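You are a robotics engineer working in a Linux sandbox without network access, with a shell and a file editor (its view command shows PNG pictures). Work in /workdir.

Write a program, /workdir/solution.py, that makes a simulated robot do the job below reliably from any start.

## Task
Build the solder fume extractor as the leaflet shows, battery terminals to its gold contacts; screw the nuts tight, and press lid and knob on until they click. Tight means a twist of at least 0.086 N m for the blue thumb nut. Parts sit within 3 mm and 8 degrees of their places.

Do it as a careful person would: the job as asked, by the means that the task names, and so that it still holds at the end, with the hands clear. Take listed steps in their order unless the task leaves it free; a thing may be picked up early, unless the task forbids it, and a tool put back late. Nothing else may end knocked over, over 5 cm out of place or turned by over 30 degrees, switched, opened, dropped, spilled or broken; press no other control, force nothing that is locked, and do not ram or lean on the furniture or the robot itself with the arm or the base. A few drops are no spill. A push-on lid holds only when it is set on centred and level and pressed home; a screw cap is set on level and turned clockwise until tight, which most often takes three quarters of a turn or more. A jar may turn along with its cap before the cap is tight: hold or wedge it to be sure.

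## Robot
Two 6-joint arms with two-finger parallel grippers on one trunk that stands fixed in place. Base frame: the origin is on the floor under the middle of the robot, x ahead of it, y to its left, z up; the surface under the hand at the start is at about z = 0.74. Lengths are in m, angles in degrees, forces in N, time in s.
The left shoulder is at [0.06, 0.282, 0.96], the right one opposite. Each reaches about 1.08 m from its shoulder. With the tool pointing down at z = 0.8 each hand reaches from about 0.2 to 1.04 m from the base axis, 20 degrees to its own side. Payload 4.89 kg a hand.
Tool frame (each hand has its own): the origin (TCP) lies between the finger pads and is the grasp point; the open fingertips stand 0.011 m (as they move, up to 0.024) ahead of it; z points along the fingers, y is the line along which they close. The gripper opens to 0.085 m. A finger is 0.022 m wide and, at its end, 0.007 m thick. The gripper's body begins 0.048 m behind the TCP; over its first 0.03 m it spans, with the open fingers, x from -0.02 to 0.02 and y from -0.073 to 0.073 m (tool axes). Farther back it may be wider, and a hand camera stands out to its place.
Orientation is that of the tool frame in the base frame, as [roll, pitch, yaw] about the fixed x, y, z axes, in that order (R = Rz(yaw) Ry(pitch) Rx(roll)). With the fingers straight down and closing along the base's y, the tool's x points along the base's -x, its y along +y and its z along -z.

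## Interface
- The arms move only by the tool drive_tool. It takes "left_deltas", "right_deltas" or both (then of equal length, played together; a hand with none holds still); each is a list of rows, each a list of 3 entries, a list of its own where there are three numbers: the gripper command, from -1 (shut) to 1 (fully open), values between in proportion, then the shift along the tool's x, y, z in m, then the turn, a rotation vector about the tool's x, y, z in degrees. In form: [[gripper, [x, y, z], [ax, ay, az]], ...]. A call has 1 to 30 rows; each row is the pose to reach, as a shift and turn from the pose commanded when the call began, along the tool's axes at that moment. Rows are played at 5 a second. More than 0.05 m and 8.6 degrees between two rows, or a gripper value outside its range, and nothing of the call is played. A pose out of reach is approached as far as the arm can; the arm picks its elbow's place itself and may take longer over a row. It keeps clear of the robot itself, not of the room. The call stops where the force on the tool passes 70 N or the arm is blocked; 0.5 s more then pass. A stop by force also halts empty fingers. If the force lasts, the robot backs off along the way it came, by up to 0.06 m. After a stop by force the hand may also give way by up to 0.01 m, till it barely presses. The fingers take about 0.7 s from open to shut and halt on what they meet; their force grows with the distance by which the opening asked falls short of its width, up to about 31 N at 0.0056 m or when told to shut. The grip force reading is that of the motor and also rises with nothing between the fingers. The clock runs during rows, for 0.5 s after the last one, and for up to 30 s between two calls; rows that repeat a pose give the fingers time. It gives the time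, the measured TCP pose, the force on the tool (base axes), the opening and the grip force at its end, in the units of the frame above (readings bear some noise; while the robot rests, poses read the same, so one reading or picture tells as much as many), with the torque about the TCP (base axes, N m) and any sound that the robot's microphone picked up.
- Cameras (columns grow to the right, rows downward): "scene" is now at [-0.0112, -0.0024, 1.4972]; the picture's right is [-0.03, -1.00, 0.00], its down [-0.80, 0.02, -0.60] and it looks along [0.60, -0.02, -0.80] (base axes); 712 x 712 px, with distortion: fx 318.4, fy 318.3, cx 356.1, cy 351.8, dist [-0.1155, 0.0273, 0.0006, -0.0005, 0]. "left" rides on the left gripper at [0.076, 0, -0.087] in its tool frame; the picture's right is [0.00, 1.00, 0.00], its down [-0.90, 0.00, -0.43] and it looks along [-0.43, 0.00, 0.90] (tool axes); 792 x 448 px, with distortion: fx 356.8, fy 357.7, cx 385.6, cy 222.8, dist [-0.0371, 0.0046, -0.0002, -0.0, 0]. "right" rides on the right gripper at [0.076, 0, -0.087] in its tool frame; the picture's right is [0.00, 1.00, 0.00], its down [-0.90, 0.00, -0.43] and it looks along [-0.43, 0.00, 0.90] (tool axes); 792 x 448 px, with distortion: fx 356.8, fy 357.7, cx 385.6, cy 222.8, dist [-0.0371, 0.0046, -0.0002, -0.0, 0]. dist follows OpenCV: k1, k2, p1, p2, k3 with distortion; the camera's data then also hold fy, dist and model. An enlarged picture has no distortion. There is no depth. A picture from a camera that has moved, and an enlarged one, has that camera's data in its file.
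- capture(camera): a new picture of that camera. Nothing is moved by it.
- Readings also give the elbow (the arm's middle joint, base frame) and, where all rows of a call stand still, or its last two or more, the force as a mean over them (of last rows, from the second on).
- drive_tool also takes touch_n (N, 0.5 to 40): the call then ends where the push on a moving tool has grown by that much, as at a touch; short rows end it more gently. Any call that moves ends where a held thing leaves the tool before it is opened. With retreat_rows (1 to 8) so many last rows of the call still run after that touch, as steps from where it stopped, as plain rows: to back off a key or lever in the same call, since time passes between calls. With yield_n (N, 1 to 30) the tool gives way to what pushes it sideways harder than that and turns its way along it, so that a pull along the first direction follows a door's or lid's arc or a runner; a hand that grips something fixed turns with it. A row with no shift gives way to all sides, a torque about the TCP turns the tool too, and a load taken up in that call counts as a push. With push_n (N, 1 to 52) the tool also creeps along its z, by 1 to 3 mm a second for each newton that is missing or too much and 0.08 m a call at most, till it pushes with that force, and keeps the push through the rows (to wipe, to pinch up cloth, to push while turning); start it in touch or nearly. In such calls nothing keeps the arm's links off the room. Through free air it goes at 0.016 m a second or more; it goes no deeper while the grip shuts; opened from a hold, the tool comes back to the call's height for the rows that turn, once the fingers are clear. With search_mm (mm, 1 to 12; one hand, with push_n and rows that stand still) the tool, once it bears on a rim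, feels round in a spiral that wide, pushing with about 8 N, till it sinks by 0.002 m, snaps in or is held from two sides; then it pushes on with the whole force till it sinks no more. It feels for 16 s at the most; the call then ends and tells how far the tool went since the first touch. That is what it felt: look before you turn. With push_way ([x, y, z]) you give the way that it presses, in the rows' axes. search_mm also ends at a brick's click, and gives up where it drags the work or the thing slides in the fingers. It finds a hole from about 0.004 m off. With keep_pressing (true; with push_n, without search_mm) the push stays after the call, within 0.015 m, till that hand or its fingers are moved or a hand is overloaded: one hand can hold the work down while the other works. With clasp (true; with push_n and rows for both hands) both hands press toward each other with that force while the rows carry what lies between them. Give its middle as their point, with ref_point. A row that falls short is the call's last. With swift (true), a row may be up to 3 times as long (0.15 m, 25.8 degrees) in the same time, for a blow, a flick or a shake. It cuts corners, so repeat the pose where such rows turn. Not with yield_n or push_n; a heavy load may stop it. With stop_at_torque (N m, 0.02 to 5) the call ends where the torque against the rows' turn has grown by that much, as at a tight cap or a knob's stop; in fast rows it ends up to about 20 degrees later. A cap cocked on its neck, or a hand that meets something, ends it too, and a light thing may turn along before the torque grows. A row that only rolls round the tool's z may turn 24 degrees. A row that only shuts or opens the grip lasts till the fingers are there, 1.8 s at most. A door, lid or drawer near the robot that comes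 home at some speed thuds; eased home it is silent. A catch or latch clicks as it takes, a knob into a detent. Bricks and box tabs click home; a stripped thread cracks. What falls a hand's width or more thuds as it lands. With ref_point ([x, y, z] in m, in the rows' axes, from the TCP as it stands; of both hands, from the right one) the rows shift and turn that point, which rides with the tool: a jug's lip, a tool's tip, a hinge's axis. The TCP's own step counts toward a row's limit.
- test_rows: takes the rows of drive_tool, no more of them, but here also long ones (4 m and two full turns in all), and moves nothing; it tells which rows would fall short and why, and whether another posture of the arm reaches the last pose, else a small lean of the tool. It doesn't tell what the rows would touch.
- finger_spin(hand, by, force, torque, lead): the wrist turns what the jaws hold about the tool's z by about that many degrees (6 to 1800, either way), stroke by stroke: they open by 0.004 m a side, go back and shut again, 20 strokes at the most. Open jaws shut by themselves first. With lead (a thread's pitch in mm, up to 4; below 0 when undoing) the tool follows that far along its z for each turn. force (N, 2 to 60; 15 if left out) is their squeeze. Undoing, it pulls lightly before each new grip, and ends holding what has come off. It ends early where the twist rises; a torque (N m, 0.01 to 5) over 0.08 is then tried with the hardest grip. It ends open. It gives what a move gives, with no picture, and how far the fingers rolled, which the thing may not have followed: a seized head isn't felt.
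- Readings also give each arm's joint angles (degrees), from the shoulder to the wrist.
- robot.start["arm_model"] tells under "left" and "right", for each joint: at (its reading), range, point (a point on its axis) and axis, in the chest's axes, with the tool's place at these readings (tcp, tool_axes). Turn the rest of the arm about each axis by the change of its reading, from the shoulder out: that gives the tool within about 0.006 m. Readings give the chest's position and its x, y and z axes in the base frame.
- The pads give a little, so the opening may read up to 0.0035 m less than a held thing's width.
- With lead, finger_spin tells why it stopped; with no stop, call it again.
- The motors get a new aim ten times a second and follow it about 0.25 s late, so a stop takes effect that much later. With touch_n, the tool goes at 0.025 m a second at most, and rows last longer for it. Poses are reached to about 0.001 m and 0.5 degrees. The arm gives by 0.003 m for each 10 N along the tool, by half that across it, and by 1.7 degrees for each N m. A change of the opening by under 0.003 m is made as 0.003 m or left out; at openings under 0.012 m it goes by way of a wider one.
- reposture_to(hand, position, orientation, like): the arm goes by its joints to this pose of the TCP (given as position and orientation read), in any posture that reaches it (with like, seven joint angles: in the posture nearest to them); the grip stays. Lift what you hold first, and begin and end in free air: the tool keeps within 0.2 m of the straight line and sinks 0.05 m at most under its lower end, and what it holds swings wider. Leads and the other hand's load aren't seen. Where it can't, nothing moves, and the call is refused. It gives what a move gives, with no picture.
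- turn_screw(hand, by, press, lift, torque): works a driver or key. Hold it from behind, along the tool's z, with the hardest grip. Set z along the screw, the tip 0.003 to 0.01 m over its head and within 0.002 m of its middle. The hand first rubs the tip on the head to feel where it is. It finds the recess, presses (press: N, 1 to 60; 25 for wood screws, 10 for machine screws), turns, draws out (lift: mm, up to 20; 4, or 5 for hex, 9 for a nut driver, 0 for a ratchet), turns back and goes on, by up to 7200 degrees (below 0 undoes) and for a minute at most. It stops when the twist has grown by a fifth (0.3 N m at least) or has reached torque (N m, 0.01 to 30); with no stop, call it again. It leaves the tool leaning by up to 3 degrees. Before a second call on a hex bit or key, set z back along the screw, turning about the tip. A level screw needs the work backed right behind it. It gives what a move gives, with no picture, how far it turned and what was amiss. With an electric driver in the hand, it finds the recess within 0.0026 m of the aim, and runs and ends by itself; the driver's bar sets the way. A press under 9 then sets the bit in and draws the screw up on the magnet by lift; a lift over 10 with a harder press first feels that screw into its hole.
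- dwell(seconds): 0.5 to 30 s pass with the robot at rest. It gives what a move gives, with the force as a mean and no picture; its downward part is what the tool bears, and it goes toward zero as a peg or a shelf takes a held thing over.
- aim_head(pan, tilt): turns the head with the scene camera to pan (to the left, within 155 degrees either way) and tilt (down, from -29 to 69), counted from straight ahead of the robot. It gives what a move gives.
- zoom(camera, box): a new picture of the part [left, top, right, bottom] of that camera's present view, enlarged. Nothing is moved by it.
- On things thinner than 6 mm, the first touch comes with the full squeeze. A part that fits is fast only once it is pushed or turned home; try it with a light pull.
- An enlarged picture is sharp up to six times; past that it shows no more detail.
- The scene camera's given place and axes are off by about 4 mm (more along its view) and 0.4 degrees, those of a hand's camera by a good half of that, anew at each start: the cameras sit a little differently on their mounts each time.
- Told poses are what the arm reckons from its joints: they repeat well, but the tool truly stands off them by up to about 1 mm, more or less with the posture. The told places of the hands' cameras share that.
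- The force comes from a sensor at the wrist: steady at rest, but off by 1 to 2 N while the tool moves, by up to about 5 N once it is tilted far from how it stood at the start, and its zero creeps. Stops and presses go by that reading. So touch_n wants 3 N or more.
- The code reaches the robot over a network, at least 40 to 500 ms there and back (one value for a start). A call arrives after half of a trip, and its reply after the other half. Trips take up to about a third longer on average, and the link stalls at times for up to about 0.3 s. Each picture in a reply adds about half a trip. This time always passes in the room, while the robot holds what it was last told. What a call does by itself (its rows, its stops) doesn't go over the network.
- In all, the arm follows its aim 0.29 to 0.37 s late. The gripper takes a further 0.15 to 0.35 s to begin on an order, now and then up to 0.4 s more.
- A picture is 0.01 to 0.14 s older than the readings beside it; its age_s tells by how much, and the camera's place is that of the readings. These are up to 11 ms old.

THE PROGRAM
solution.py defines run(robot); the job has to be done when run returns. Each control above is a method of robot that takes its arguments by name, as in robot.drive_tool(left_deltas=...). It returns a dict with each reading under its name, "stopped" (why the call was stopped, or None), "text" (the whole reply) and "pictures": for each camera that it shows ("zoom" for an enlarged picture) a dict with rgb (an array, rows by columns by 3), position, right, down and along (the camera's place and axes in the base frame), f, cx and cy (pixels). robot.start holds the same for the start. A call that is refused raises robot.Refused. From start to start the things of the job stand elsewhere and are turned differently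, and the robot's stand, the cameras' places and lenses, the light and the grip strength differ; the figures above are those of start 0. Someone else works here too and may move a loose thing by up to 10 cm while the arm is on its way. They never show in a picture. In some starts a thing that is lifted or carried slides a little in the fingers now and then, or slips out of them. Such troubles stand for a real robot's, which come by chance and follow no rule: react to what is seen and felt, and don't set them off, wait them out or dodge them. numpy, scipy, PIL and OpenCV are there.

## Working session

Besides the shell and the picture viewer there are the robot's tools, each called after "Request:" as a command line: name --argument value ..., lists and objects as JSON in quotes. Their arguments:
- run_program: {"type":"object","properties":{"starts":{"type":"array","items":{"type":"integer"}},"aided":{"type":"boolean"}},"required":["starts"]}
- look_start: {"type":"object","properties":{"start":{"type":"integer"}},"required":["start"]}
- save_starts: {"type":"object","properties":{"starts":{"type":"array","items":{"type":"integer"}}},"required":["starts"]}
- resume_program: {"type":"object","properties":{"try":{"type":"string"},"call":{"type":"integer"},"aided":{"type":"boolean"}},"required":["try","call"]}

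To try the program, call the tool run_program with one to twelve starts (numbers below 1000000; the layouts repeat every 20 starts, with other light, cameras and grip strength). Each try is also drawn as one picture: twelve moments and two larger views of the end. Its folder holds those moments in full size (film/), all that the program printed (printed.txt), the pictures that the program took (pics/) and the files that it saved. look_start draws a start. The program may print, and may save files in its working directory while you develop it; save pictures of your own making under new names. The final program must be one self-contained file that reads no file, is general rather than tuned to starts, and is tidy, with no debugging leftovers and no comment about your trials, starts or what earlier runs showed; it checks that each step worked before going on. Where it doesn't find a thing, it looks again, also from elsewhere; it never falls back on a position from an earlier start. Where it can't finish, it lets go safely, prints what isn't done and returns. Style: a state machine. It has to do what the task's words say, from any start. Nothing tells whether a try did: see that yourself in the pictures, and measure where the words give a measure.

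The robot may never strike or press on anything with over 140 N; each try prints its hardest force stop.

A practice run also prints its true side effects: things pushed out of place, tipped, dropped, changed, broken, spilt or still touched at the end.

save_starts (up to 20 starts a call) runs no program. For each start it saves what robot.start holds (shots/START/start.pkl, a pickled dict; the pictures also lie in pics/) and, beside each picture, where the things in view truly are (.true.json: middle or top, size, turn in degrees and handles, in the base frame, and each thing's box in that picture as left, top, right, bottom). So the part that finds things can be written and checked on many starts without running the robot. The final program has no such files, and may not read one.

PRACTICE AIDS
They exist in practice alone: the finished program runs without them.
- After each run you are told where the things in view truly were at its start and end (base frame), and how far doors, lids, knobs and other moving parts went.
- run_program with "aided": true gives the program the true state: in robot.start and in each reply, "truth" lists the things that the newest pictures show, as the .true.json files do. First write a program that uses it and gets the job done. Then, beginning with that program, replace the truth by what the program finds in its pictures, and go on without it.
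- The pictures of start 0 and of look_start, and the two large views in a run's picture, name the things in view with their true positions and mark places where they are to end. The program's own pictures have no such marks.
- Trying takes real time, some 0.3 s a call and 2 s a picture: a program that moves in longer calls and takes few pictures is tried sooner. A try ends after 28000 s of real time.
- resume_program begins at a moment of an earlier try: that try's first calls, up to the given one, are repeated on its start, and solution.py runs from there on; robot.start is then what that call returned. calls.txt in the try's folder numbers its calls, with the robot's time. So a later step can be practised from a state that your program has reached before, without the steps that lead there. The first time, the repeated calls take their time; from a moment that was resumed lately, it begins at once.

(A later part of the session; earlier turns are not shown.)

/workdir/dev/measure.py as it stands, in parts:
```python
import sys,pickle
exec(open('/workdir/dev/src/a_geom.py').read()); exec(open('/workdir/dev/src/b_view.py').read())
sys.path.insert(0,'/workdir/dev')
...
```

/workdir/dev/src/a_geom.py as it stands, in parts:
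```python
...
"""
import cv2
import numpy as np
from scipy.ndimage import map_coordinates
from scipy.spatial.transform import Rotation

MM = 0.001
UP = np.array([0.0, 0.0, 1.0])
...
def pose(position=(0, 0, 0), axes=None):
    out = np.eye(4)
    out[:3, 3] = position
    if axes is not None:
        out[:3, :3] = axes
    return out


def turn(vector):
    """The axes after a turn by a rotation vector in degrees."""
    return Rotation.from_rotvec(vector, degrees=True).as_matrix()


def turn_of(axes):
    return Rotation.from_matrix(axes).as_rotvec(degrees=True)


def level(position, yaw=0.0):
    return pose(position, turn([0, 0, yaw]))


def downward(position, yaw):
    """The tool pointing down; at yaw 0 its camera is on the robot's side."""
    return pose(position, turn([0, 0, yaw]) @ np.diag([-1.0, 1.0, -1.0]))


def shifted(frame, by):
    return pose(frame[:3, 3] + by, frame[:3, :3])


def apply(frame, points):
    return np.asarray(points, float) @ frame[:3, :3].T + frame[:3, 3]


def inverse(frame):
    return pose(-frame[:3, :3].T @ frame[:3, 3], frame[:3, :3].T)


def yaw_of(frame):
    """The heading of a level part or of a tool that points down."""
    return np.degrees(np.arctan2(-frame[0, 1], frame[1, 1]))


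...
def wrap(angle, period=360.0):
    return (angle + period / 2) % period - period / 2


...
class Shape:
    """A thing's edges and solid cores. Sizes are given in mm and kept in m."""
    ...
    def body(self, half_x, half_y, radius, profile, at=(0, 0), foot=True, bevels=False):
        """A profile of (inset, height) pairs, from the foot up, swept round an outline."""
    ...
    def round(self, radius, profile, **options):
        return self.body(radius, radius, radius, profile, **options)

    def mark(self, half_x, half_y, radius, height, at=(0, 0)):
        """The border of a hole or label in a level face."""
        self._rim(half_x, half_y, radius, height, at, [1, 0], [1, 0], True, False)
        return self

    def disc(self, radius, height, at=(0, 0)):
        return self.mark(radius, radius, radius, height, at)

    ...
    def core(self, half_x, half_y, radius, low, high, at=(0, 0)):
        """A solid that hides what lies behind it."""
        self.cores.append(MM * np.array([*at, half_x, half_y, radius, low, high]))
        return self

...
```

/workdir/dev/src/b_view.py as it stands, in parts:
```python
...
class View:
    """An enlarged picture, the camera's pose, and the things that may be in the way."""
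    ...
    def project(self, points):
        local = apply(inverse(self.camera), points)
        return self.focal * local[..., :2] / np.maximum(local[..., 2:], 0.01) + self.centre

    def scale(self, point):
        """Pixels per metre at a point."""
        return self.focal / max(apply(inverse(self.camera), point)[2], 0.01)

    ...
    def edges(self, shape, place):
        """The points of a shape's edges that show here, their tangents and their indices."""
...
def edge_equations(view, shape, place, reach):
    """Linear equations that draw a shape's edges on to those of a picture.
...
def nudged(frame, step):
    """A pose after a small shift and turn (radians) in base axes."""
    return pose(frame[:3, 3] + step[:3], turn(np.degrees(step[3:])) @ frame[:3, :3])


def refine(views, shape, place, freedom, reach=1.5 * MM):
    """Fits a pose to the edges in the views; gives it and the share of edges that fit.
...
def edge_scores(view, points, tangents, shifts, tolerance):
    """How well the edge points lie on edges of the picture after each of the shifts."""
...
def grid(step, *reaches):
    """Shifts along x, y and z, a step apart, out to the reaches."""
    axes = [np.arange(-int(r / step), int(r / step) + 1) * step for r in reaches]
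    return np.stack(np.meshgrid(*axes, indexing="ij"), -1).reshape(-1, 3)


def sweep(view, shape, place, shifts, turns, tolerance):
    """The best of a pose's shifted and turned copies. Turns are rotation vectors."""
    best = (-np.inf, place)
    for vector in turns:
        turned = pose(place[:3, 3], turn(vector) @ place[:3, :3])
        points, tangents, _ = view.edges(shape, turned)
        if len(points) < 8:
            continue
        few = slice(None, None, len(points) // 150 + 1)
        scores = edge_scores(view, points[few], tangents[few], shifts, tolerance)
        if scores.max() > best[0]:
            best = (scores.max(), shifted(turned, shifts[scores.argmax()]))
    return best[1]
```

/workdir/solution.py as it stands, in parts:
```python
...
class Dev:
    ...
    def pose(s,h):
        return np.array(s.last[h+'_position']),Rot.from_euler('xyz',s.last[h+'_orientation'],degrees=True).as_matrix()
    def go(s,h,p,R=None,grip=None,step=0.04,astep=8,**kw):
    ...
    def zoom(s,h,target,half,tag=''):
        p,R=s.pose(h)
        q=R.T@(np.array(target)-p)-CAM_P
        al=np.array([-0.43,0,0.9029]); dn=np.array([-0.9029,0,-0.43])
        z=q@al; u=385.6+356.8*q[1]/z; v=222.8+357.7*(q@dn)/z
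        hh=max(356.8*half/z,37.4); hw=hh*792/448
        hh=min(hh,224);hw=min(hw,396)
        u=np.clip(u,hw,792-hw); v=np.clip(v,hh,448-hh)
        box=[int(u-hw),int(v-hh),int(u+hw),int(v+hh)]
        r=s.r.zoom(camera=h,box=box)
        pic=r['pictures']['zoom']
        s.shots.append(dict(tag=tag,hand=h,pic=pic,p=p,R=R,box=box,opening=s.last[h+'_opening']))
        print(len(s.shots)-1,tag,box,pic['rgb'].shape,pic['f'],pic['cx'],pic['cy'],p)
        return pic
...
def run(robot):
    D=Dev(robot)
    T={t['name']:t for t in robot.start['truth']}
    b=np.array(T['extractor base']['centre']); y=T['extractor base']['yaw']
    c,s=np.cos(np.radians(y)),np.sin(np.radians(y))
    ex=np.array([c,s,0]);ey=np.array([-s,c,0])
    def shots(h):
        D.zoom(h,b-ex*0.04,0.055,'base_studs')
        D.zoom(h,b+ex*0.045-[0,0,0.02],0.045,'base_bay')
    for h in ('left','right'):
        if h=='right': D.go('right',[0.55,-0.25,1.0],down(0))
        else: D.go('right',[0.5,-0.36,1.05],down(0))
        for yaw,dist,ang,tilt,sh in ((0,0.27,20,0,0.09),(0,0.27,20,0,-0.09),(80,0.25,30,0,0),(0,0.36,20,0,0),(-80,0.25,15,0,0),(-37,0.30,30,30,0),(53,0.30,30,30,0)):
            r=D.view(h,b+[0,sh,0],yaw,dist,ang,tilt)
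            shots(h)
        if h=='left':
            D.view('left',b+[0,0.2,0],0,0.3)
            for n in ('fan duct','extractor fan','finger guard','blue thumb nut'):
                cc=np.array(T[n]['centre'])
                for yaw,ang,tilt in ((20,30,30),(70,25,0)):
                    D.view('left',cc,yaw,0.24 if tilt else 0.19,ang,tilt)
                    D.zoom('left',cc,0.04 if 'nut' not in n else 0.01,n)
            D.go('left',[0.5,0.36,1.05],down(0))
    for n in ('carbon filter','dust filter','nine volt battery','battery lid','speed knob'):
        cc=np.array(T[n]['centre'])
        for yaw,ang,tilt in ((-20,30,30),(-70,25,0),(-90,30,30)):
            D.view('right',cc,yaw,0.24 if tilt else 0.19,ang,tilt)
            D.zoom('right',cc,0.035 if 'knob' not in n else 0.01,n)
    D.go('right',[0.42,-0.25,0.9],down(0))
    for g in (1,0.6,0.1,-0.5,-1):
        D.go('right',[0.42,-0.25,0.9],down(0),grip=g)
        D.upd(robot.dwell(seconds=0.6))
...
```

View /workdir/dev/v/a.png

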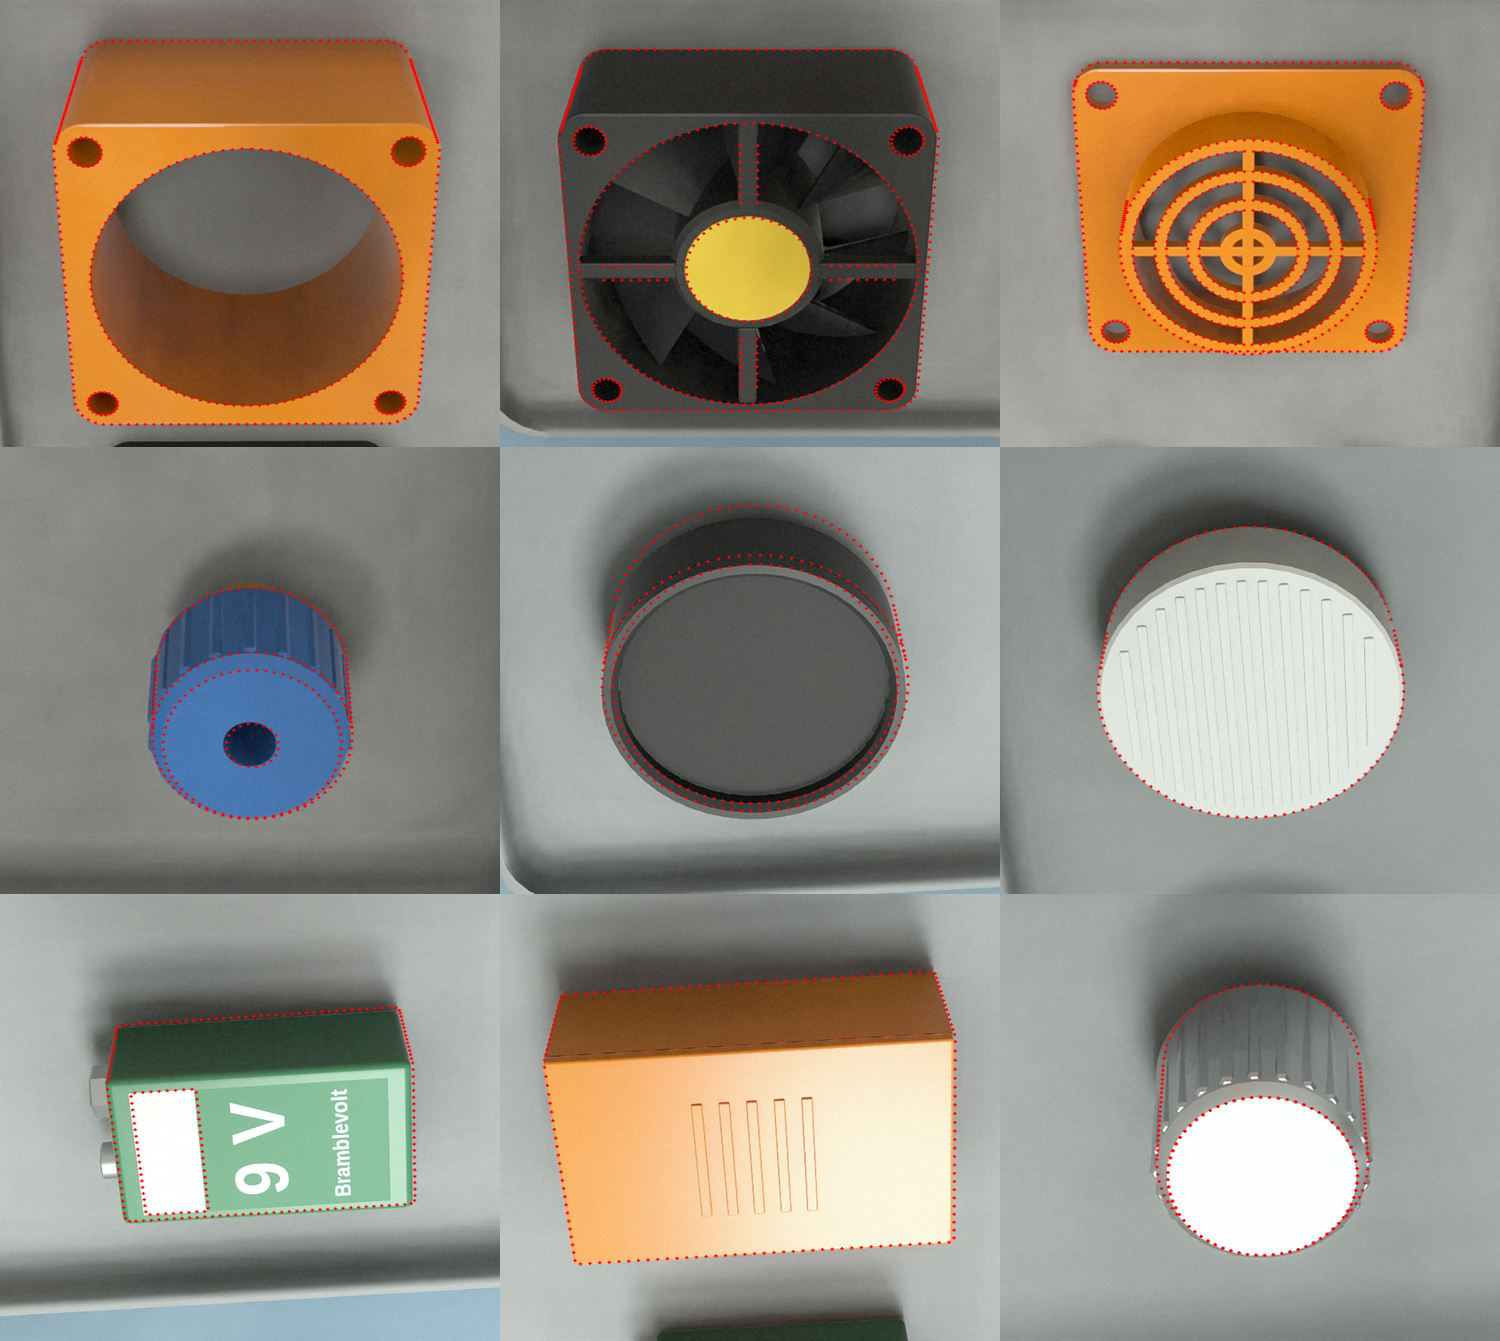

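```bash
cd /workdir; python3 - <<'EOF'
s=open('dev/src/b_view.py').read()
old=s[s.index('def sweep('):]
new='''def sweep(view, shape, place, shifts, turns, tolerance, count=3):
    """The few best of a pose's shifted and turned copies. Turns are rotation vectors."""
    scores = np.full((len(turns), len(shifts)), -1.0)
    for k, vector in enumerate(turns):
        points, tangents, _ = view.edges(shape, pose(place[:3, 3], turn(vector) @ place[:3, :3]))
        if len(points) >= 8:
            few = slice(None, None, len(points) // 200 + 1)
            scores[k] = edge_scores(view, points[few], tangents[few], shifts, tolerance)
    best = []
    for _ in range(count):
        k, j = np.unravel_index(scores.argmax(), scores.shape)
        best.append(pose(place[:3, 3] + shifts[j], turn(turns[k]) @ place[:3, :3]))
        pixels = view.project(place[:3, 3] + shifts) / view.scale(place[:3, 3])
        scores[:, np.linalg.norm(pixels - pixels[j], axis=1) < 1.6 * tolerance] = -1.0
    return best


def locate(view, shape, guess, reach, swing, freedom):
    """Finds a thing within a reach (m) and a swing (degrees) of a guess; gives pose and fit."""
    step = max(reach / 14, 0.5 * MM, 0.8 / view.scale(guess[:3, 3]))
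    extent = np.linalg.norm(shape.rims[:, :2], axis=1).max()
    turns = grid(np.degrees(1.5 * step / extent), 0, 0, swing)
    starts = sweep(view, shape, guess, grid(step, reach, reach, 0), turns, step)
    fits = [refine([view], shape, start, freedom, max(1.5 * step, 1.2 * MM)) for start in starts]
    return max(fits, key=lambda fit: fit[1])


def calibrate(views, shape, place):
    """How a camera sits on its mount, from its views of one resting thing.

    Gives the camera's pose relative to the told one, the thing's pose and each view's fit.
    """
    spread = np.array([0.1, 0.1, 1e-9, 1e-9, 1e-9, 1.0, *[3 * MM] * 3, *[np.radians(0.3)] * 3])
    error, moved = np.eye(4), np.zeros(12)
    for reach in (4, 3, 2, 1.5, 1, 0.7, 0.5, 0.5):
        normal, target, shares = np.diag(spread ** -2.0), -moved / spread ** 2, []
        for view, seen in views:
            by_shape, by_camera, misses, weights, share = edge_equations(view, shape, seen, 0.5 * MM)
    return error, place, shares


'''
new=new[:new.index('def calibrate(')]+'''def calibrate(sightings):
    """How a camera sits on its mount, from where it saw one resting thing from several sides.

    A sighting is a view, the thing's shape and its pose as fitted in that view.
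    Gives the camera's pose relative to the told one, and the largest miss left, in m.
    """
    marks = MM * np.array([[x, y, z] for x in (-70, -15, 70) for y in (-35, 35) for z in (22, 60)])
    pixels = [view.project(apply(place, marks)) for view, place in sightings]
    first = sightings[0][1]

    def mount(guess):
        return pose(guess[:3] * MM, turn(guess[3:6]))

    def misses(guess):
        place = level([*(first[:2, 3] + guess[6:8] * MM), TABLE], yaw_of(first) + guess[8])
        out = []
        for (view, _), seen in zip(sightings, pixels):
            local = apply(inverse(view.told @ mount(guess)) @ place, marks)
            out.append((local[:, :2] - (seen - view.centre) / view.focal * local[:, 2:]).ravel() / MM)
        return np.concatenate(out + [0.2 * guess[:6] / [3, 3, 3, 0.3, 0.3, 0.3]])

    best = least_squares(misses, np.zeros(9), loss="soft_l1", f_scale=0.2)
    return mount(best.x), float(np.abs(best.fun[:-6]).max()) * MM


'''
new=new.replace("A sighting is a view, the thing's shape and its pose as fitted in that view.","A sighting is a view and the thing's pose as fitted freely in that view alone.")
s=s.replace(old,new)
open('dev/src/b_view.py','w').write(s)
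s=open('dev/src/a_geom.py').read()
s=s.replace("from scipy.spatial","from scipy.optimize import least_squares\nfrom scipy.spatial").replace("import cv2\n","from dataclasses import dataclass\n\nimport cv2\n").replace("UP = np","TABLE = 0.74\nUP = np")
open('dev/src/a_geom.py','w').write(s)
EOF
cat > dev/src/c_parts.py <<'EOF'
# ---------------------------------------------------------------- the kit

# The base's frame lies on the table under its middle, with x toward the knob
# and y toward the gold contacts. A part's frame lies under its middle. All in mm.
DECK, STUD_TOP = 22.0, 94.0
STACK_X, BAY_X, SHAFT_X = -42.0, 30.0, 70.0
CORNERS = [(-25, -25), (25, 25), (-25, 25), (25, -25)]


def base_shape():
    shape = Shape(2.0)
    shape.body(87.85, 45.8, 9.75, [(0, 0), (0, 20.4), (0.2, 21.2), (0.8, 21.8), (1.6, DECK)], foot=False)
    shape.posts.clear()
    shape.core(87.85, 45.8, 9.75, 0, 20.4)
    for k, half in enumerate((9, 15.5, 18, 19, 18, 15.5, 9)):
        for y in (6 * k - 19.24, 6 * k - 16.76):
            shape.line((STACK_X - half, y), (STACK_X + half, y), DECK)
    shape.body(15.75, 26.85, 0, [(0, DECK), (0, 29.8)], at=(BAY_X, 0), foot=False)
    shape.spacing = 0.8
    for x, y in CORNERS:
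        at = (STACK_X + x, y)
        shape.round(2.05, [(0, 85), (0, 92.7), (1.09, STUD_TOP)], at=at, foot=False)
        shape.disc(0.96, STUD_TOP, at).core(2.05, 2.05, 2.05, DECK, 92.7, at)
    at = (SHAFT_X, 0)
    shape.round(2.88, [(0, 28), (0, 34.8), (0.88, 35.8)], at=at, foot=False)
    shape.disc(2.0, 35.8, at).core(2.88, 2.88, 2.88, DECK, 34.8, at)
    hexagon = [(SHAFT_X + 6.05 * np.sin(a), 6.05 * np.cos(a)) for a in np.arange(7) * np.pi / 3]
    for start, end in zip(hexagon, hexagon[1:]):
        shape.line(start, end, 24.05)
    return shape


def frame_shape(height):
    """The square frame with four holes that duct, fan and guard share."""
    shape = Shape(0.8)
    for at in CORNERS:
        shape.disc(2.57, height, at)
    shape.spacing = 1.5
    shape.body(29.87, 29.87, 5.2, [(0, 0.2), (0, height - 0.25), (0.25, height)])
    return shape.core(29.87, 29.87, 5.2, 0, height - 0.25)


def fan_shape():
    shape = frame_shape(25).disc(28.23, 25).disc(10.47, 24.4)
    for side in (-1.38, 1.38):
        for a, b in ((13, 25), (-25, -13)):
            shape.line((a, side), (b, side), 25).line((side, a), (side, b), 25)
    return shape


def guard_shape():
    shape = frame_shape(2.9).round(21.97, [(0, 2.9), (0, 13)], foot=False).core(22, 22, 22, 2.9, 13)
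    for radius in (19.87, 16.03, 14.07, 10.45, 8.49):
        shape.disc(radius, 13)
    return shape


def drum_shape(radius, profile, spacing, **options):
    shape = Shape(spacing).round(radius, profile, **options)
    return shape.core(radius, radius, radius, profile[0][1], profile[1][1])


def box_shape(half_x, half_y, radius, height, bevel, at=(0, 0)):
    shape = Shape(1.3).body(half_x, half_y, radius, [(0, 0), (0, height - bevel), (bevel, height)], at=at)
    return shape.core(half_x, half_y, radius, 0, height - bevel, at)


@dataclass(eq=False)
class Part:
    name: str
    shape: Shape
    colour: str
    height: float       # mm
    width: float        # mm between the fingers, along the part's y
    tips: float         # mm from its underside up to the fingertips
    symmetry: float     # degrees after which it looks the same; 0 if it is round
    entry: float        # mm: the height at which it meets its guide on the base
    seat: tuple         # mm, in the base's frame
    fixing: str = "loose"

    def seat_on(self, base):
        return base @ pose(np.multiply(self.seat, MM))

    def top_of(self, place):
        return apply(place, UP * self.height * MM)


BASE = Part("base", base_shape(), "black", DECK, 92, 0, 360, 0, (0, 0, 0))
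NUT_SHAPE = drum_shape(8.85, [(0, 8.3), (0, 19.2), (1.0, 20.4)], 0.8, bevels=True).disc(2.31, 20.4)
STEPS = [
    Part("carbon filter", drum_shape(23, [(0, 0), (0, 16)], 1.5).disc(21.5, 16), "black",
         16, 46, 6, 0, 26, (STACK_X, 0, DECK)),
    Part("dust filter", drum_shape(23.05, [(0, 2.9), (0, 14.1), (0.9, 15)], 1.5), "white",
         15, 46, 5, 0, 38, (STACK_X, 0, 36)),
    Part("fan duct", frame_shape(32).disc(25.57, 32), "orange",
         32, 60, 14, 90, STUD_TOP, (STACK_X, 0, DECK)),
    Part("fan", fan_shape(), "yellow", 25, 60, 9, 90, STUD_TOP, (STACK_X, 0, 54)),
    Part("finger guard", guard_shape(), "orange", 13, 44, 4.5, 90, STUD_TOP, (STACK_X, 0, 79)),
    *[Part(f"thumb nut {k + 1}", NUT_SHAPE, "blue", 20.4, 18, 12, 0, STUD_TOP, (STACK_X + x, y, 82), "screw")
      for k, (x, y) in enumerate(CORNERS)],
    Part("battery", box_shape(12.92, 22.53, 1, 17.3, 1.0, (0, -1.5)).mark(11.05, 4.82, 0, 17.3, (0, 12.75)),
         "green", 17.3, 48, 9.5, 360, 30, (BAY_X, 0, DECK)),
    Part("battery lid", box_shape(18.19, 29.36, 0, 21, 0.25), "orange",
         21, 59, 8, 180, 30, (BAY_X, 0, DECK), "click"),
    Part("speed knob", drum_shape(9.48, [(0, -0.4), (0, 15.4), (1.05, 17.3)], 0.8).disc(8.43, 17.3), "metal",
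         17.3, 19.5, 6, 0, 35.8, (SHAFT_X, 0, 26), "click"),
]


EOF
cat > dev/src/d_hand.py <<'EOF'
# -------------------------------------------------------------- the hands

FULL_OPENING = 0.0852
TRAVEL_HEIGHT = 0.91


def finger_reach(opening):
    """How far the fingertips stand ahead of the TCP; they swing forward as they close."""
    return 0.0572 * np.sqrt(1 - (opening / 0.1143 - 0.103) ** 2) - 0.0328


def finger_shape(opening):
    """The two fingers with their links, in the tool's frame."""
    inner, tip = opening / 2 / MM, finger_reach(opening) / MM
    shape = Shape()
    for side in (-1, 1):
        shape.core(11, 4.5, 0, tip - 38, tip, (0, side * (inner + 4)))
        shape.core(14, 12, 0, tip - 45, tip - 18, (0, side * (inner + 15)))
        shape.core(20, 23, 0, -70, tip - 37, (0, side * (inner + 23)))
    return shape


class Hand:
    """One arm with its gripper and camera, driven by poses in the base frame."""

    def __init__(self, robot, side):
        self.robot, self.side = robot, side
        self.sign = 1 if side == "left" else -1
        self.grip = 1.0
        self.mount_error = None
        self.read(robot.start)
        self.lens = robot.start["pictures"][side]
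        self.mount = inverse(self.pose) @ View(self.lens).told

    def read(self, reply):
        self.reply = reply
        axes = Rotation.from_euler("xyz", reply[f"{self.side}_orientation"], degrees=True)
        self.pose = pose(reply[f"{self.side}_position"], axes.as_matrix())
        self.opening = reply[f"{self.side}_opening"]
        self.force = np.array(reply.get(f"{self.side}_mean force", reply[f"{self.side}_contact_force"]))
        return reply

    def heading(self, position):
        """Which way the arm's plane points when the tool hangs at this position."""
        ahead, aside = position[0] - 0.06, position[1] - self.sign * 0.42
        return np.degrees(np.arctan2(aside, ahead) + self.sign * np.arcsin(0.1335 / np.hypot(ahead, aside)))

    def wrist_angle(self, position, yaw):
        return wrap(yaw - self.heading(position))

    def play(self, path, **options):
        """Drives through a list of poses. Gives why it was stopped, or None."""
        for first in range(0, len(path), 30):
            steps = [inverse(self.pose) @ goal for goal in path[first:first + 30]]
            rows = [[self.grip, step[:3, 3].tolist(), turn_of(step[:3, :3]).tolist()] for step in steps]
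            if self.read(self.robot.drive_tool(**{f"{self.side}_deltas": rows}, **options))["stopped"]:
                return self.reply["stopped"]
        return None

    def line(self, start, goal, stride):
        """Poses along a straight line; the wrist turns the way that its joint allows."""
        yaws = [self.heading(p[:3, 3]) + self.wrist_angle(p[:3, 3], yaw_of(p)) for p in (start, goal)]
        leans = [turn_of(downward(0, yaw)[:3, :3].T @ p[:3, :3]) for yaw, p in zip(yaws, (start, goal))]
        swing = abs(yaws[1] - yaws[0]) + np.linalg.norm(leans[1] - leans[0])
        count = int(max(np.linalg.norm(goal[:3, 3] - start[:3, 3]) / stride, swing / 8.0)) + 1
        path = []
        for share in np.arange(1, count + 1) / count:
            step = downward(start[:3, 3] + share * (goal[:3, 3] - start[:3, 3]),
                            yaws[0] + share * (yaws[1] - yaws[0]))
            path.append(step @ pose(axes=turn(leans[0] + share * (leans[1] - leans[0]))))
        return path

    def move(self, *goals, stride=0.035):
        path, start = [], self.pose
        for goal in goals:
            path += self.line(start, goal, stride)
            start = goal
        stopped = self.play(path + path[-1:])
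        if stopped:
            raise Trouble(f"the {self.side} arm was stopped: {stopped}")

    def travel(self, goal):
        """Goes up, across above everything on the table, and down to the goal."""
        height = max(TRAVEL_HEIGHT, min(self.pose[2, 3], goal[2, 3]))
        over = [shifted(p, UP * max(height - p[2, 3], 0)) for p in (self.pose, goal)]
        self.move(*[p for p, q in zip(over, (self.pose, goal)) if p[2, 3] > q[2, 3] + MM], goal)

    def settle(self, goal, tolerance=0.3 * MM):
        """Corrects the last fractions of a millimetre, which the joints' friction leaves."""
        for _ in range(6):
            shift = goal[:3, 3] - self.pose[:3, 3]
            swing = turn_of(goal[:3, :3] @ self.pose[:3, :3].T)
            if np.linalg.norm(shift[:2]) < tolerance and abs(swing[2]) < 0.3:
                return
            self.play([nudged(self.pose, 0.65 * np.array([*shift, *np.radians(swing)]))])

    def lower(self, distance, stride, touch):
        """Goes straight down till it touches. Gives whether it did."""
        count = int(distance / stride) + 1
        path = [shifted(self.pose, -UP * distance * (k + 1) / count) for k in range(count)]
        return self.play(path, touch_n=touch) is not None

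    def set_opening(self, opening):
        self.grip = float(np.clip(2 * opening / FULL_OPENING - 1, -1, 1))

    def work_fingers(self, opening):
        self.set_opening(opening)
        self.play([self.pose] * 3)

    def look(self, points, blockers=()):
        """An enlarged picture that takes in these points."""
        local = apply(inverse(self.pose @ self.mount), points)
        pixels = self.lens["f"] * local[:, :2] / np.maximum(local[:, 2:], 0.02)
        picture = zoom(self.robot, self.side, pixels + [self.lens["cx"], self.lens["cy"]], self.lens)
        return View(picture, self.mount_error, [(finger_shape(self.opening), self.pose), *blockers])

    def viewpoint(self, target, yaw, distance, angle):
        """The pose from which the camera sees a target at this distance and angle off the vertical."""
        axes = downward(0, yaw)[:3, :3]
        ray = np.array([-np.sin(np.radians(angle)), 0, np.cos(np.radians(angle))])
        return pose(target - axes @ (self.mount[:3, 3] + distance * ray), axes)

    def park(self):
        self.travel(downward([0.52, self.sign * 0.34, 1.0], 0))


def zoom(robot, camera, pixels, lens):
    """Enlarges the smallest part of a camera's view that holds these pixels."""
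    size = np.array(lens["rgb"].shape[1::-1])
    low, high = np.clip(pixels.min(0), 0, size), np.clip(pixels.max(0), 0, size)
    half = size * np.clip(((high - low) / size).max(), 1 / 6, 1) / 2
    middle = np.clip((low + high) / 2, half, size - half)
    box = [int(round(v)) for v in (*(middle - half), *(middle + half))]
    return robot.zoom(camera=camera, box=box)["pictures"]["zoom"]


def around(place, half_x, half_y, low, high):
    """The corners of a box, given in mm in a thing's frame."""
    return apply(place, MM * np.array([[x, y, z] for x in (-half_x, half_x) for y in (-half_y, half_y)
                                       for z in (low, high)]))


class Trouble(Exception):
    """Something went wrong that the present state cannot mend."""


EOF
cat > dev/src/e_proto.py <<'EOF'
import pickle, time
TRUE={'carbon filter':'carbon filter','dust filter':'dust filter','fan duct':'fan duct','fan':'extractor fan','finger guard':'finger guard','battery':'nine volt battery','battery lid':'battery lid','speed knob':'speed knob'}
LOG=[]
class Spy:
    def __init__(s,r): s.r=r; s.start=r.start; s.Refused=r.Refused; s.n=0
    def __getattr__(s,name):
        def f(**k):
            out=getattr(s.r,name)(**k); s.n+=1
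            extra={a:b for a,b in out.items() if not any(a.startswith(p) for p in('left_','right_','chest','head','time','text','truth','pictures','stopped','left joints','right joints'))}
            opts={a:b for a,b in k.items() if 'deltas' not in a}
            if name!='zoom' and (opts or out['stopped'] or extra):
                h='left' if 'left_deltas' in k or k.get('hand')=='left' else 'right'
                lines=[l for l in out['text'].split('\n') if not l.startswith(('left_','right_','chest','head','time','left joints','right joints'))]
                print('   #',s.n,out['time'],name,opts,out[h+'_position'],out[h+'_orientation'],'F',out[h+'_contact_force'],'T',out[h+'_ft_torque'],out[h+'_opening'],lines)
            return out
        return f
def show(p): return '%s %s'%(np.round(p[:3,3]*1000,1),np.round(turn_of(p[:3,:3]),1))
def keep(tag,view,shape,place,share):
    img=(255*(view.rgb/255.)**0.75).astype(np.uint8)
    for u,v in view.project(view.edges(shape,place)[0]): cv2.circle(img,(int(u*16),int(v*16)),14,(255,0,0),-1,cv2.LINE_AA,4)
    cv2.imwrite('f%03d_%s.jpg'%(len(LOG),tag.replace(' ','_')),img[...,::-1]); LOG.append(tag)
    print('  ',len(LOG)-1,tag,show(place),'share %.2f'%share)
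def do_calibrate(hand,base,placed=()):
    sight=[]
    for yaw,dist,ang,sh in ((0,0.29,25,0.07),(75,0.27,25,0),(-75,0.27,25,0),(0,0.29,25,-0.07),(0,0.23,20,0)):
        hand.travel(hand.viewpoint(base[:3,3]+[0,sh,0.04],yaw,dist,ang))
        v=hand.look(around(base,98,56,22,50),placed)
        p,s=locate(v,BASE.shape,base,0.01,3,(5,5,5,0.5,0.5,3)); keep('calib',v,BASE.shape,p,s)
        sight.append((v,p))
    hand.mount_error,miss=calibrate(sight)
    print('mount',show(hand.mount_error),np.round(turn_of(hand.mount_error[:3,:3]),3),miss)
def run(robot):
    robot=Spy(robot)
    T=robot.start['truth']; nuts=[t for t in T if 'nut' in t['name']]; T={t['name']:t for t in T}
    base=level([*T['extractor base']['centre'][:2],TABLE],T['extractor base']['yaw'])
    H={s:Hand(robot,s) for s in('left','right')}
    for h in H.values(): h.park()
    hand=None; done=[]
    for part in STEPS:
        t=nuts.pop() if 'nut' in part.name else T[TRUE[part.name]]
        at=level([*t['centre'][:2],0.744],t['yaw'])
        new=H['left' if at[1,3]>-0.03 else 'right']
        if hand is not None and hand is not new: hand.park()
        hand=new
        blk=lambda: [(p.shape,p.seat_on(base)) for p in done]
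        if hand.mount_error is None: do_calibrate(hand,base,blk())
        print('==',part.name,robot.n)
        yaw=0 if not part.symmetry else wrap(t['yaw'],min(part.symmetry,180))
        def grasp_pose(at,yaw): return downward(at[:3,3]+UP*(part.tips*MM+finger_reach(part.width*MM)),yaw)
        hand.set_opening((part.width+14)*MM)
        hand.travel(shifted(grasp_pose(at,yaw),UP*0.045))
        R=part.width/2+12
        v=hand.look(around(at,R,R,0,part.height))
        at,s=locate(v,part.shape,at,0.006,4 if part.symmetry else 0,(3,3,2,0,0,3 if part.symmetry else 0)); keep('see '+part.name,v,part.shape,at,s)
        if part.symmetry: yaw=yaw+wrap(yaw_of(at)-yaw,90)
        g=grasp_pose(at,yaw)
        hand.move(shifted(g,UP*(part.height-part.tips+6)*MM))
        hand.play(hand.line(hand.pose,g,0.004),touch_n=5)
        hand.settle(g,0.5*MM)
        hand.work_fingers((part.width-10)*MM)
        print('  opening',hand.opening,hand.reply[hand.side+'_grip_force'],hand.force)
        held=inverse(hand.pose)@at
        hand.move(shifted(hand.pose,UP*0.04),stride=0.015)
        def see_held(held):
            at=hand.pose@held; R=part.width/2+6
            v=hand.look(around(at,R,R,0,part.height))
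            p,s=locate(v,part.shape,at,0.003,2 if part.symmetry else 0,(2,2,2,1,1,2 if part.symmetry else 0)); keep('held '+part.name,v,part.shape,p,s)
            h2=inverse(hand.pose)@p
            print('     held',np.round(h2[:3,3]*1000,2),'was',np.round(held[:3,3]*1000,2),'turn',np.round(turn_of(h2[:3,:3]@held[:3,:3].T),2),hand.opening)
            return h2
        held=see_held(held)
        rel=yaw_of(hand.pose)-yaw_of(hand.pose@held)
        per=part.symmetry or (90 if part.fixing=='loose' else 0)
        if part.symmetry: pyaw=wrap(yaw_of(base)+rel,per)
        elif per: pyaw=wrap(yaw_of(base),90)
        else: pyaw=0
        def goal(z):
            seat=part.seat_on(base); seat[2,3]=base[2,3]+z*MM
            y=pyaw+wrap(yaw_of(base)+(rel if part.symmetry else 0)-pyaw,90) if per else pyaw
            R=downward(0,y)[:3,:3]
            return pose(seat[:3,3]-R@held[:3,3],R)
        over=goal(125); over=shifted(over,-over[:3,0]*0.04)
        hand.travel(over)
        v=hand.look(around(base,92,50,22,60),blk()+[(part.shape,hand.pose@held)])
        base,s=locate(v,BASE.shape,base,0.006,3,(3,3,1,0,0,3)); keep('base',v,BASE.shape,base,s)
        hand.move(goal(110)); hand.move(goal(part.entry+8))
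        held=see_held(held); rel=yaw_of(hand.pose)-yaw_of(hand.pose@held)
        hand.move(goal(part.entry+2)); hand.settle(goal(part.entry+2))
        print('  aligned',np.round((hand.pose[:3,3]-goal(part.entry+2)[:3,3])*1000,1))
        zz=lambda: round(((hand.pose@held)[2,3]-base[2,3])*1000,1)
        hit=hand.lower(0.007,0.001,4); print('  z',zz(),hit)
        if not hit and zz()>part.seat[2]+4:
            hit=hand.lower((zz()-part.seat[2]-3)*MM,0.003,4); print('  z',zz(),hit)
        if not hit:
            hit=hand.lower((zz()-part.seat[2]+4)*MM,0.001,4); print('  z',zz(),hit)
        if part.fixing=='click':
            hand.play([hand.pose]*12,push_n=28); print('  z',zz())
        if part.fixing=='screw':
            for i in range(6):
                r=hand.read(robot.finger_spin(hand=hand.side,by=720,force=15,torque=0.12,lead=0.7)); print('  z',zz()); 
                if 'tight' in r['text'] or 'twist' in r['text'] or r['stopped']: break
        hand.work_fingers((part.width+8)*MM)
        hand.move(shifted(hand.pose,UP*max(0.05,0.875-hand.pose[2,3])),stride=0.02)
        seat=part.seat_on(base); R=part.width/2+10
        v=hand.look(around(seat,R,R,0,part.height+8),[(BASE.shape,base)]+blk())
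        p,s=locate(v,part.shape,seat,0.004,2 if part.symmetry else 0,(2,2,4,1,1,2 if part.symmetry else 0)); keep('seated '+part.name,v,part.shape,p,s)
        print('   in base frame',show(inverse(base)@p))
        done.append(part)
    hand.park()
EOF
cat dev/src/{a_geom,b_view,c_parts,d_hand,e_proto}.py > solution.py; python3 -c "
import solution"
```

```text
(no output)
```

Request:
run_program --starts '[0]' --aided true

```text
start 0: the program ran to its end; ended at 1037 s after 335 calls; force stops 0; side effects: none; picture: runs/006_start0/film.png
truly, at the start (base frame, m): extractor base middle [0.57, -0.04, 0.787], turned -37.0 degrees; carbon filter middle [0.657, -0.213, 0.752], turned -86.0 degrees; dust filter middle [0.662, -0.295, 0.751], turned -86.0 degrees; fan duct middle [0.547, 0.239, 0.76], turned -90.0 degrees; extractor fan middle [0.547, 0.145, 0.756], turned -90.0 degrees; finger guard middle [0.651, 0.239, 0.75], turned -90.0 degrees; nine volt battery middle [0.55, -0.21, 0.752], turned -86.0 degrees; battery lid middle [0.555, -0.274, 0.754], turned -86.0 degrees; speed knob middle [0.559, -0.336, 0.752], turned -86.0 degrees; blue thumb nut middle [0.622, 0.173, 0.754], turned -90.0 degrees; blue thumb nut middle [0.672, 0.173, 0.754], turned -90.0 degrees; blue thumb nut middle [0.622, 0.123, 0.754], turned -90.0 degrees; blue thumb nut middle [0.672, 0.123, 0.754], turned -90.0 degrees; filter parts tray middle [0.602, -0.269, 0.746], turned -86.0 degrees; fan parts tray middle [0.599, 0.192, 0.746], turned -90.0 degrees; orange workshop t-shirt middle [0.609, -0.539, 0.776], its own corners (two of the hem, then the upper outer ends) [[0.613, -0.458, 0.742], [0.632, -0.534, 0.741], [0.511, -0.555, 0.741], [0.682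, -0.478, 0.743]], the middle of its top edge [0.557, -0.629, 0.742], 17% lying open
truly, at the end (base frame, m): extractor base middle [0.569, -0.039, 0.787], turned -37.0 degrees; fan duct middle [0.535, -0.014, 0.778], turned -127.0 degrees; extractor fan middle [0.535, -0.014, 0.806], turned -127.0 degrees; finger guard middle [0.535, -0.014, 0.825], turned -127.0 degrees; battery lid middle [0.593, -0.057, 0.773], turned -37.0 degrees; speed knob middle [0.625, -0.081, 0.774], turned -86.0 degrees; blue thumb nut middle [0.54, -0.049, 0.832], turned -114.0 degrees; blue thumb nut middle [0.53, 0.021, 0.832], turned -119.0 degrees; blue thumb nut middle [0.57, -0.009, 0.832], turned -113.0 degrees; blue thumb nut middle [0.5, -0.019, 0.835], turned -96.0 degrees; filter parts tray middle [0.602, -0.269, 0.746], turned -86.0 degrees; fan parts tray middle [0.599, 0.192, 0.746], turned -90.0 degrees; orange workshop t-shirt middle [0.609, -0.539, 0.776], its own corners (two of the hem, then the upper outer ends) [[0.613, -0.458, 0.742], [0.632, -0.534, 0.741], [0.511, -0.555, 0.741], [0.682, -0.478, 0.743]], the middle of its top edge [0.557, -0.629, 0.742], 17% lying open; yellow plug middle [0.427, 0.635, 0.746], turned -90.0 degrees
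4] 0.0733 []
  opening 0.0585 26.1 [ 0.76 -0.05  0.42]
   61 held battery lid [ 555.5 -273.8  784.1] [ -0.1  -0.2 -86.3] share 1.00
     held [ 0.04  0.44 27.11] was [ 0.24 -0.21 27.63] turn [-0.06 -0.19  0.06] 0.0585
   62 base [568.9 -38.2 740.5] [ -0.   0. -37.] share 0.96
   63 held battery lid [593.5 -55.3 778.3] [  0.1  -0.6 -36.9] share 0.99
     held [ 0.21  1.07 27.18] was [ 0.04  0.44 27.11] turn [ 0.05 -0.55  0.  ] 0.0585
  aligned [-0.1 -0.1  0.5]
   # 304 987.2 drive_tool {'touch_n': 4} [0.5922, -0.0571, 0.793] [-179.9, 0.3, 143.0] F [1.1, -0.5, 0.7] T [0.09, 0.15, 0.0] 0.0585 []
  z 25.3 False
   # 305 989.1 drive_tool {'touch_n': 4} [0.5925, -0.0572, 0.7907] [-179.9, 0.3, 143.0] F [0.9, 0.1, 1.7] T [0.02, 0.12, 0.04] 0.0585 ["stopped in row 7 (right hand): the force on the tool changed by as much as was asked; the commanded pose now lies on the row's line, as far along as the tool got"]
  z 23.0 True
   # 306 992.3 drive_tool {'push_n': 28} [0.5924, -0.0567, 0.7892] [-179.9, 0.1, 143.0] F [-6.0, -1.1, 27.7] T [-0.1, 0.17, 0.01] 0.0585 ['heard: snap']
  z 21.5
   64 seated battery lid [592.8 -56.  762.1] [  0.2   0.5 -37. ] share 1.00
   in base frame [29.8  0.2 21.6] [ 0.   0.6 -0. ]
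== speed knob 309
   65 see speed knob [ 557.7 -335.1  747. ] [ -0.   0. -86.] share 0.89
   # 313 1004.2 drive_tool {'touch_n': 5} [0.5584, -0.335, 0.7774] [-179.7, 0.3, 179.9] F [1.2, 0.0, 0.7] T [0.01, 0.16, 0.04] 0.0337 []
  opening 0.0192 25.5 [ 0.93 -0.11  0.7 ]
   66 held speed knob [ 557.9 -333.5  784.7] [ -0.4   0.2 -86. ] share 0.96
     held [-0.47  1.52 32.32] was [ 0.16 -0.15 30.71] turn [ 0.12  0.32 -0.  ] 0.0192
   67 base [568.9 -37.9 740. ] [ -0.    0.  -37.1] share 1.00
   68 held speed knob [624.6 -81.3 782.5] [ -0.5   0.6 -86. ] share 0.96
     held [-0.93  1.33 33.11] was [-0.47  1.52 32.32] turn [-0.19  0.18  0.  ] 0.0192
  aligned [0.3 0.3 0.1]
   # 330 1025.8 drive_tool {'touch_n': 4} [0.6235, -0.0816, 0.8081] [-180.0, -0.1, 179.9] F [1.1, 0.3, -0.1] T [0.08, 0.13, 0.03] 0.0192 ["stopped in row 6 (right hand): the force on the tool changed by as much as was asked; the commanded pose now lies on the row's line, as far along as the tool got"]
  z 35.0 True
   # 331 1029.0 drive_tool {'push_n': 28} [0.6234, -0.0813, 0.7994] [179.8, 0.1, 179.8] F [-6.4, -0.7, 27.4] T [0.04, 0.31, -0.05] 0.0192 ['heard: snap']
  z 26.3
   69 seated speed knob [624.2 -79.5 766.6] [  0.2   1.1 -37.1] share 0.99
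   in base frame [69.3  0.2 26.6] [-0.2  1.1  0. ]
```

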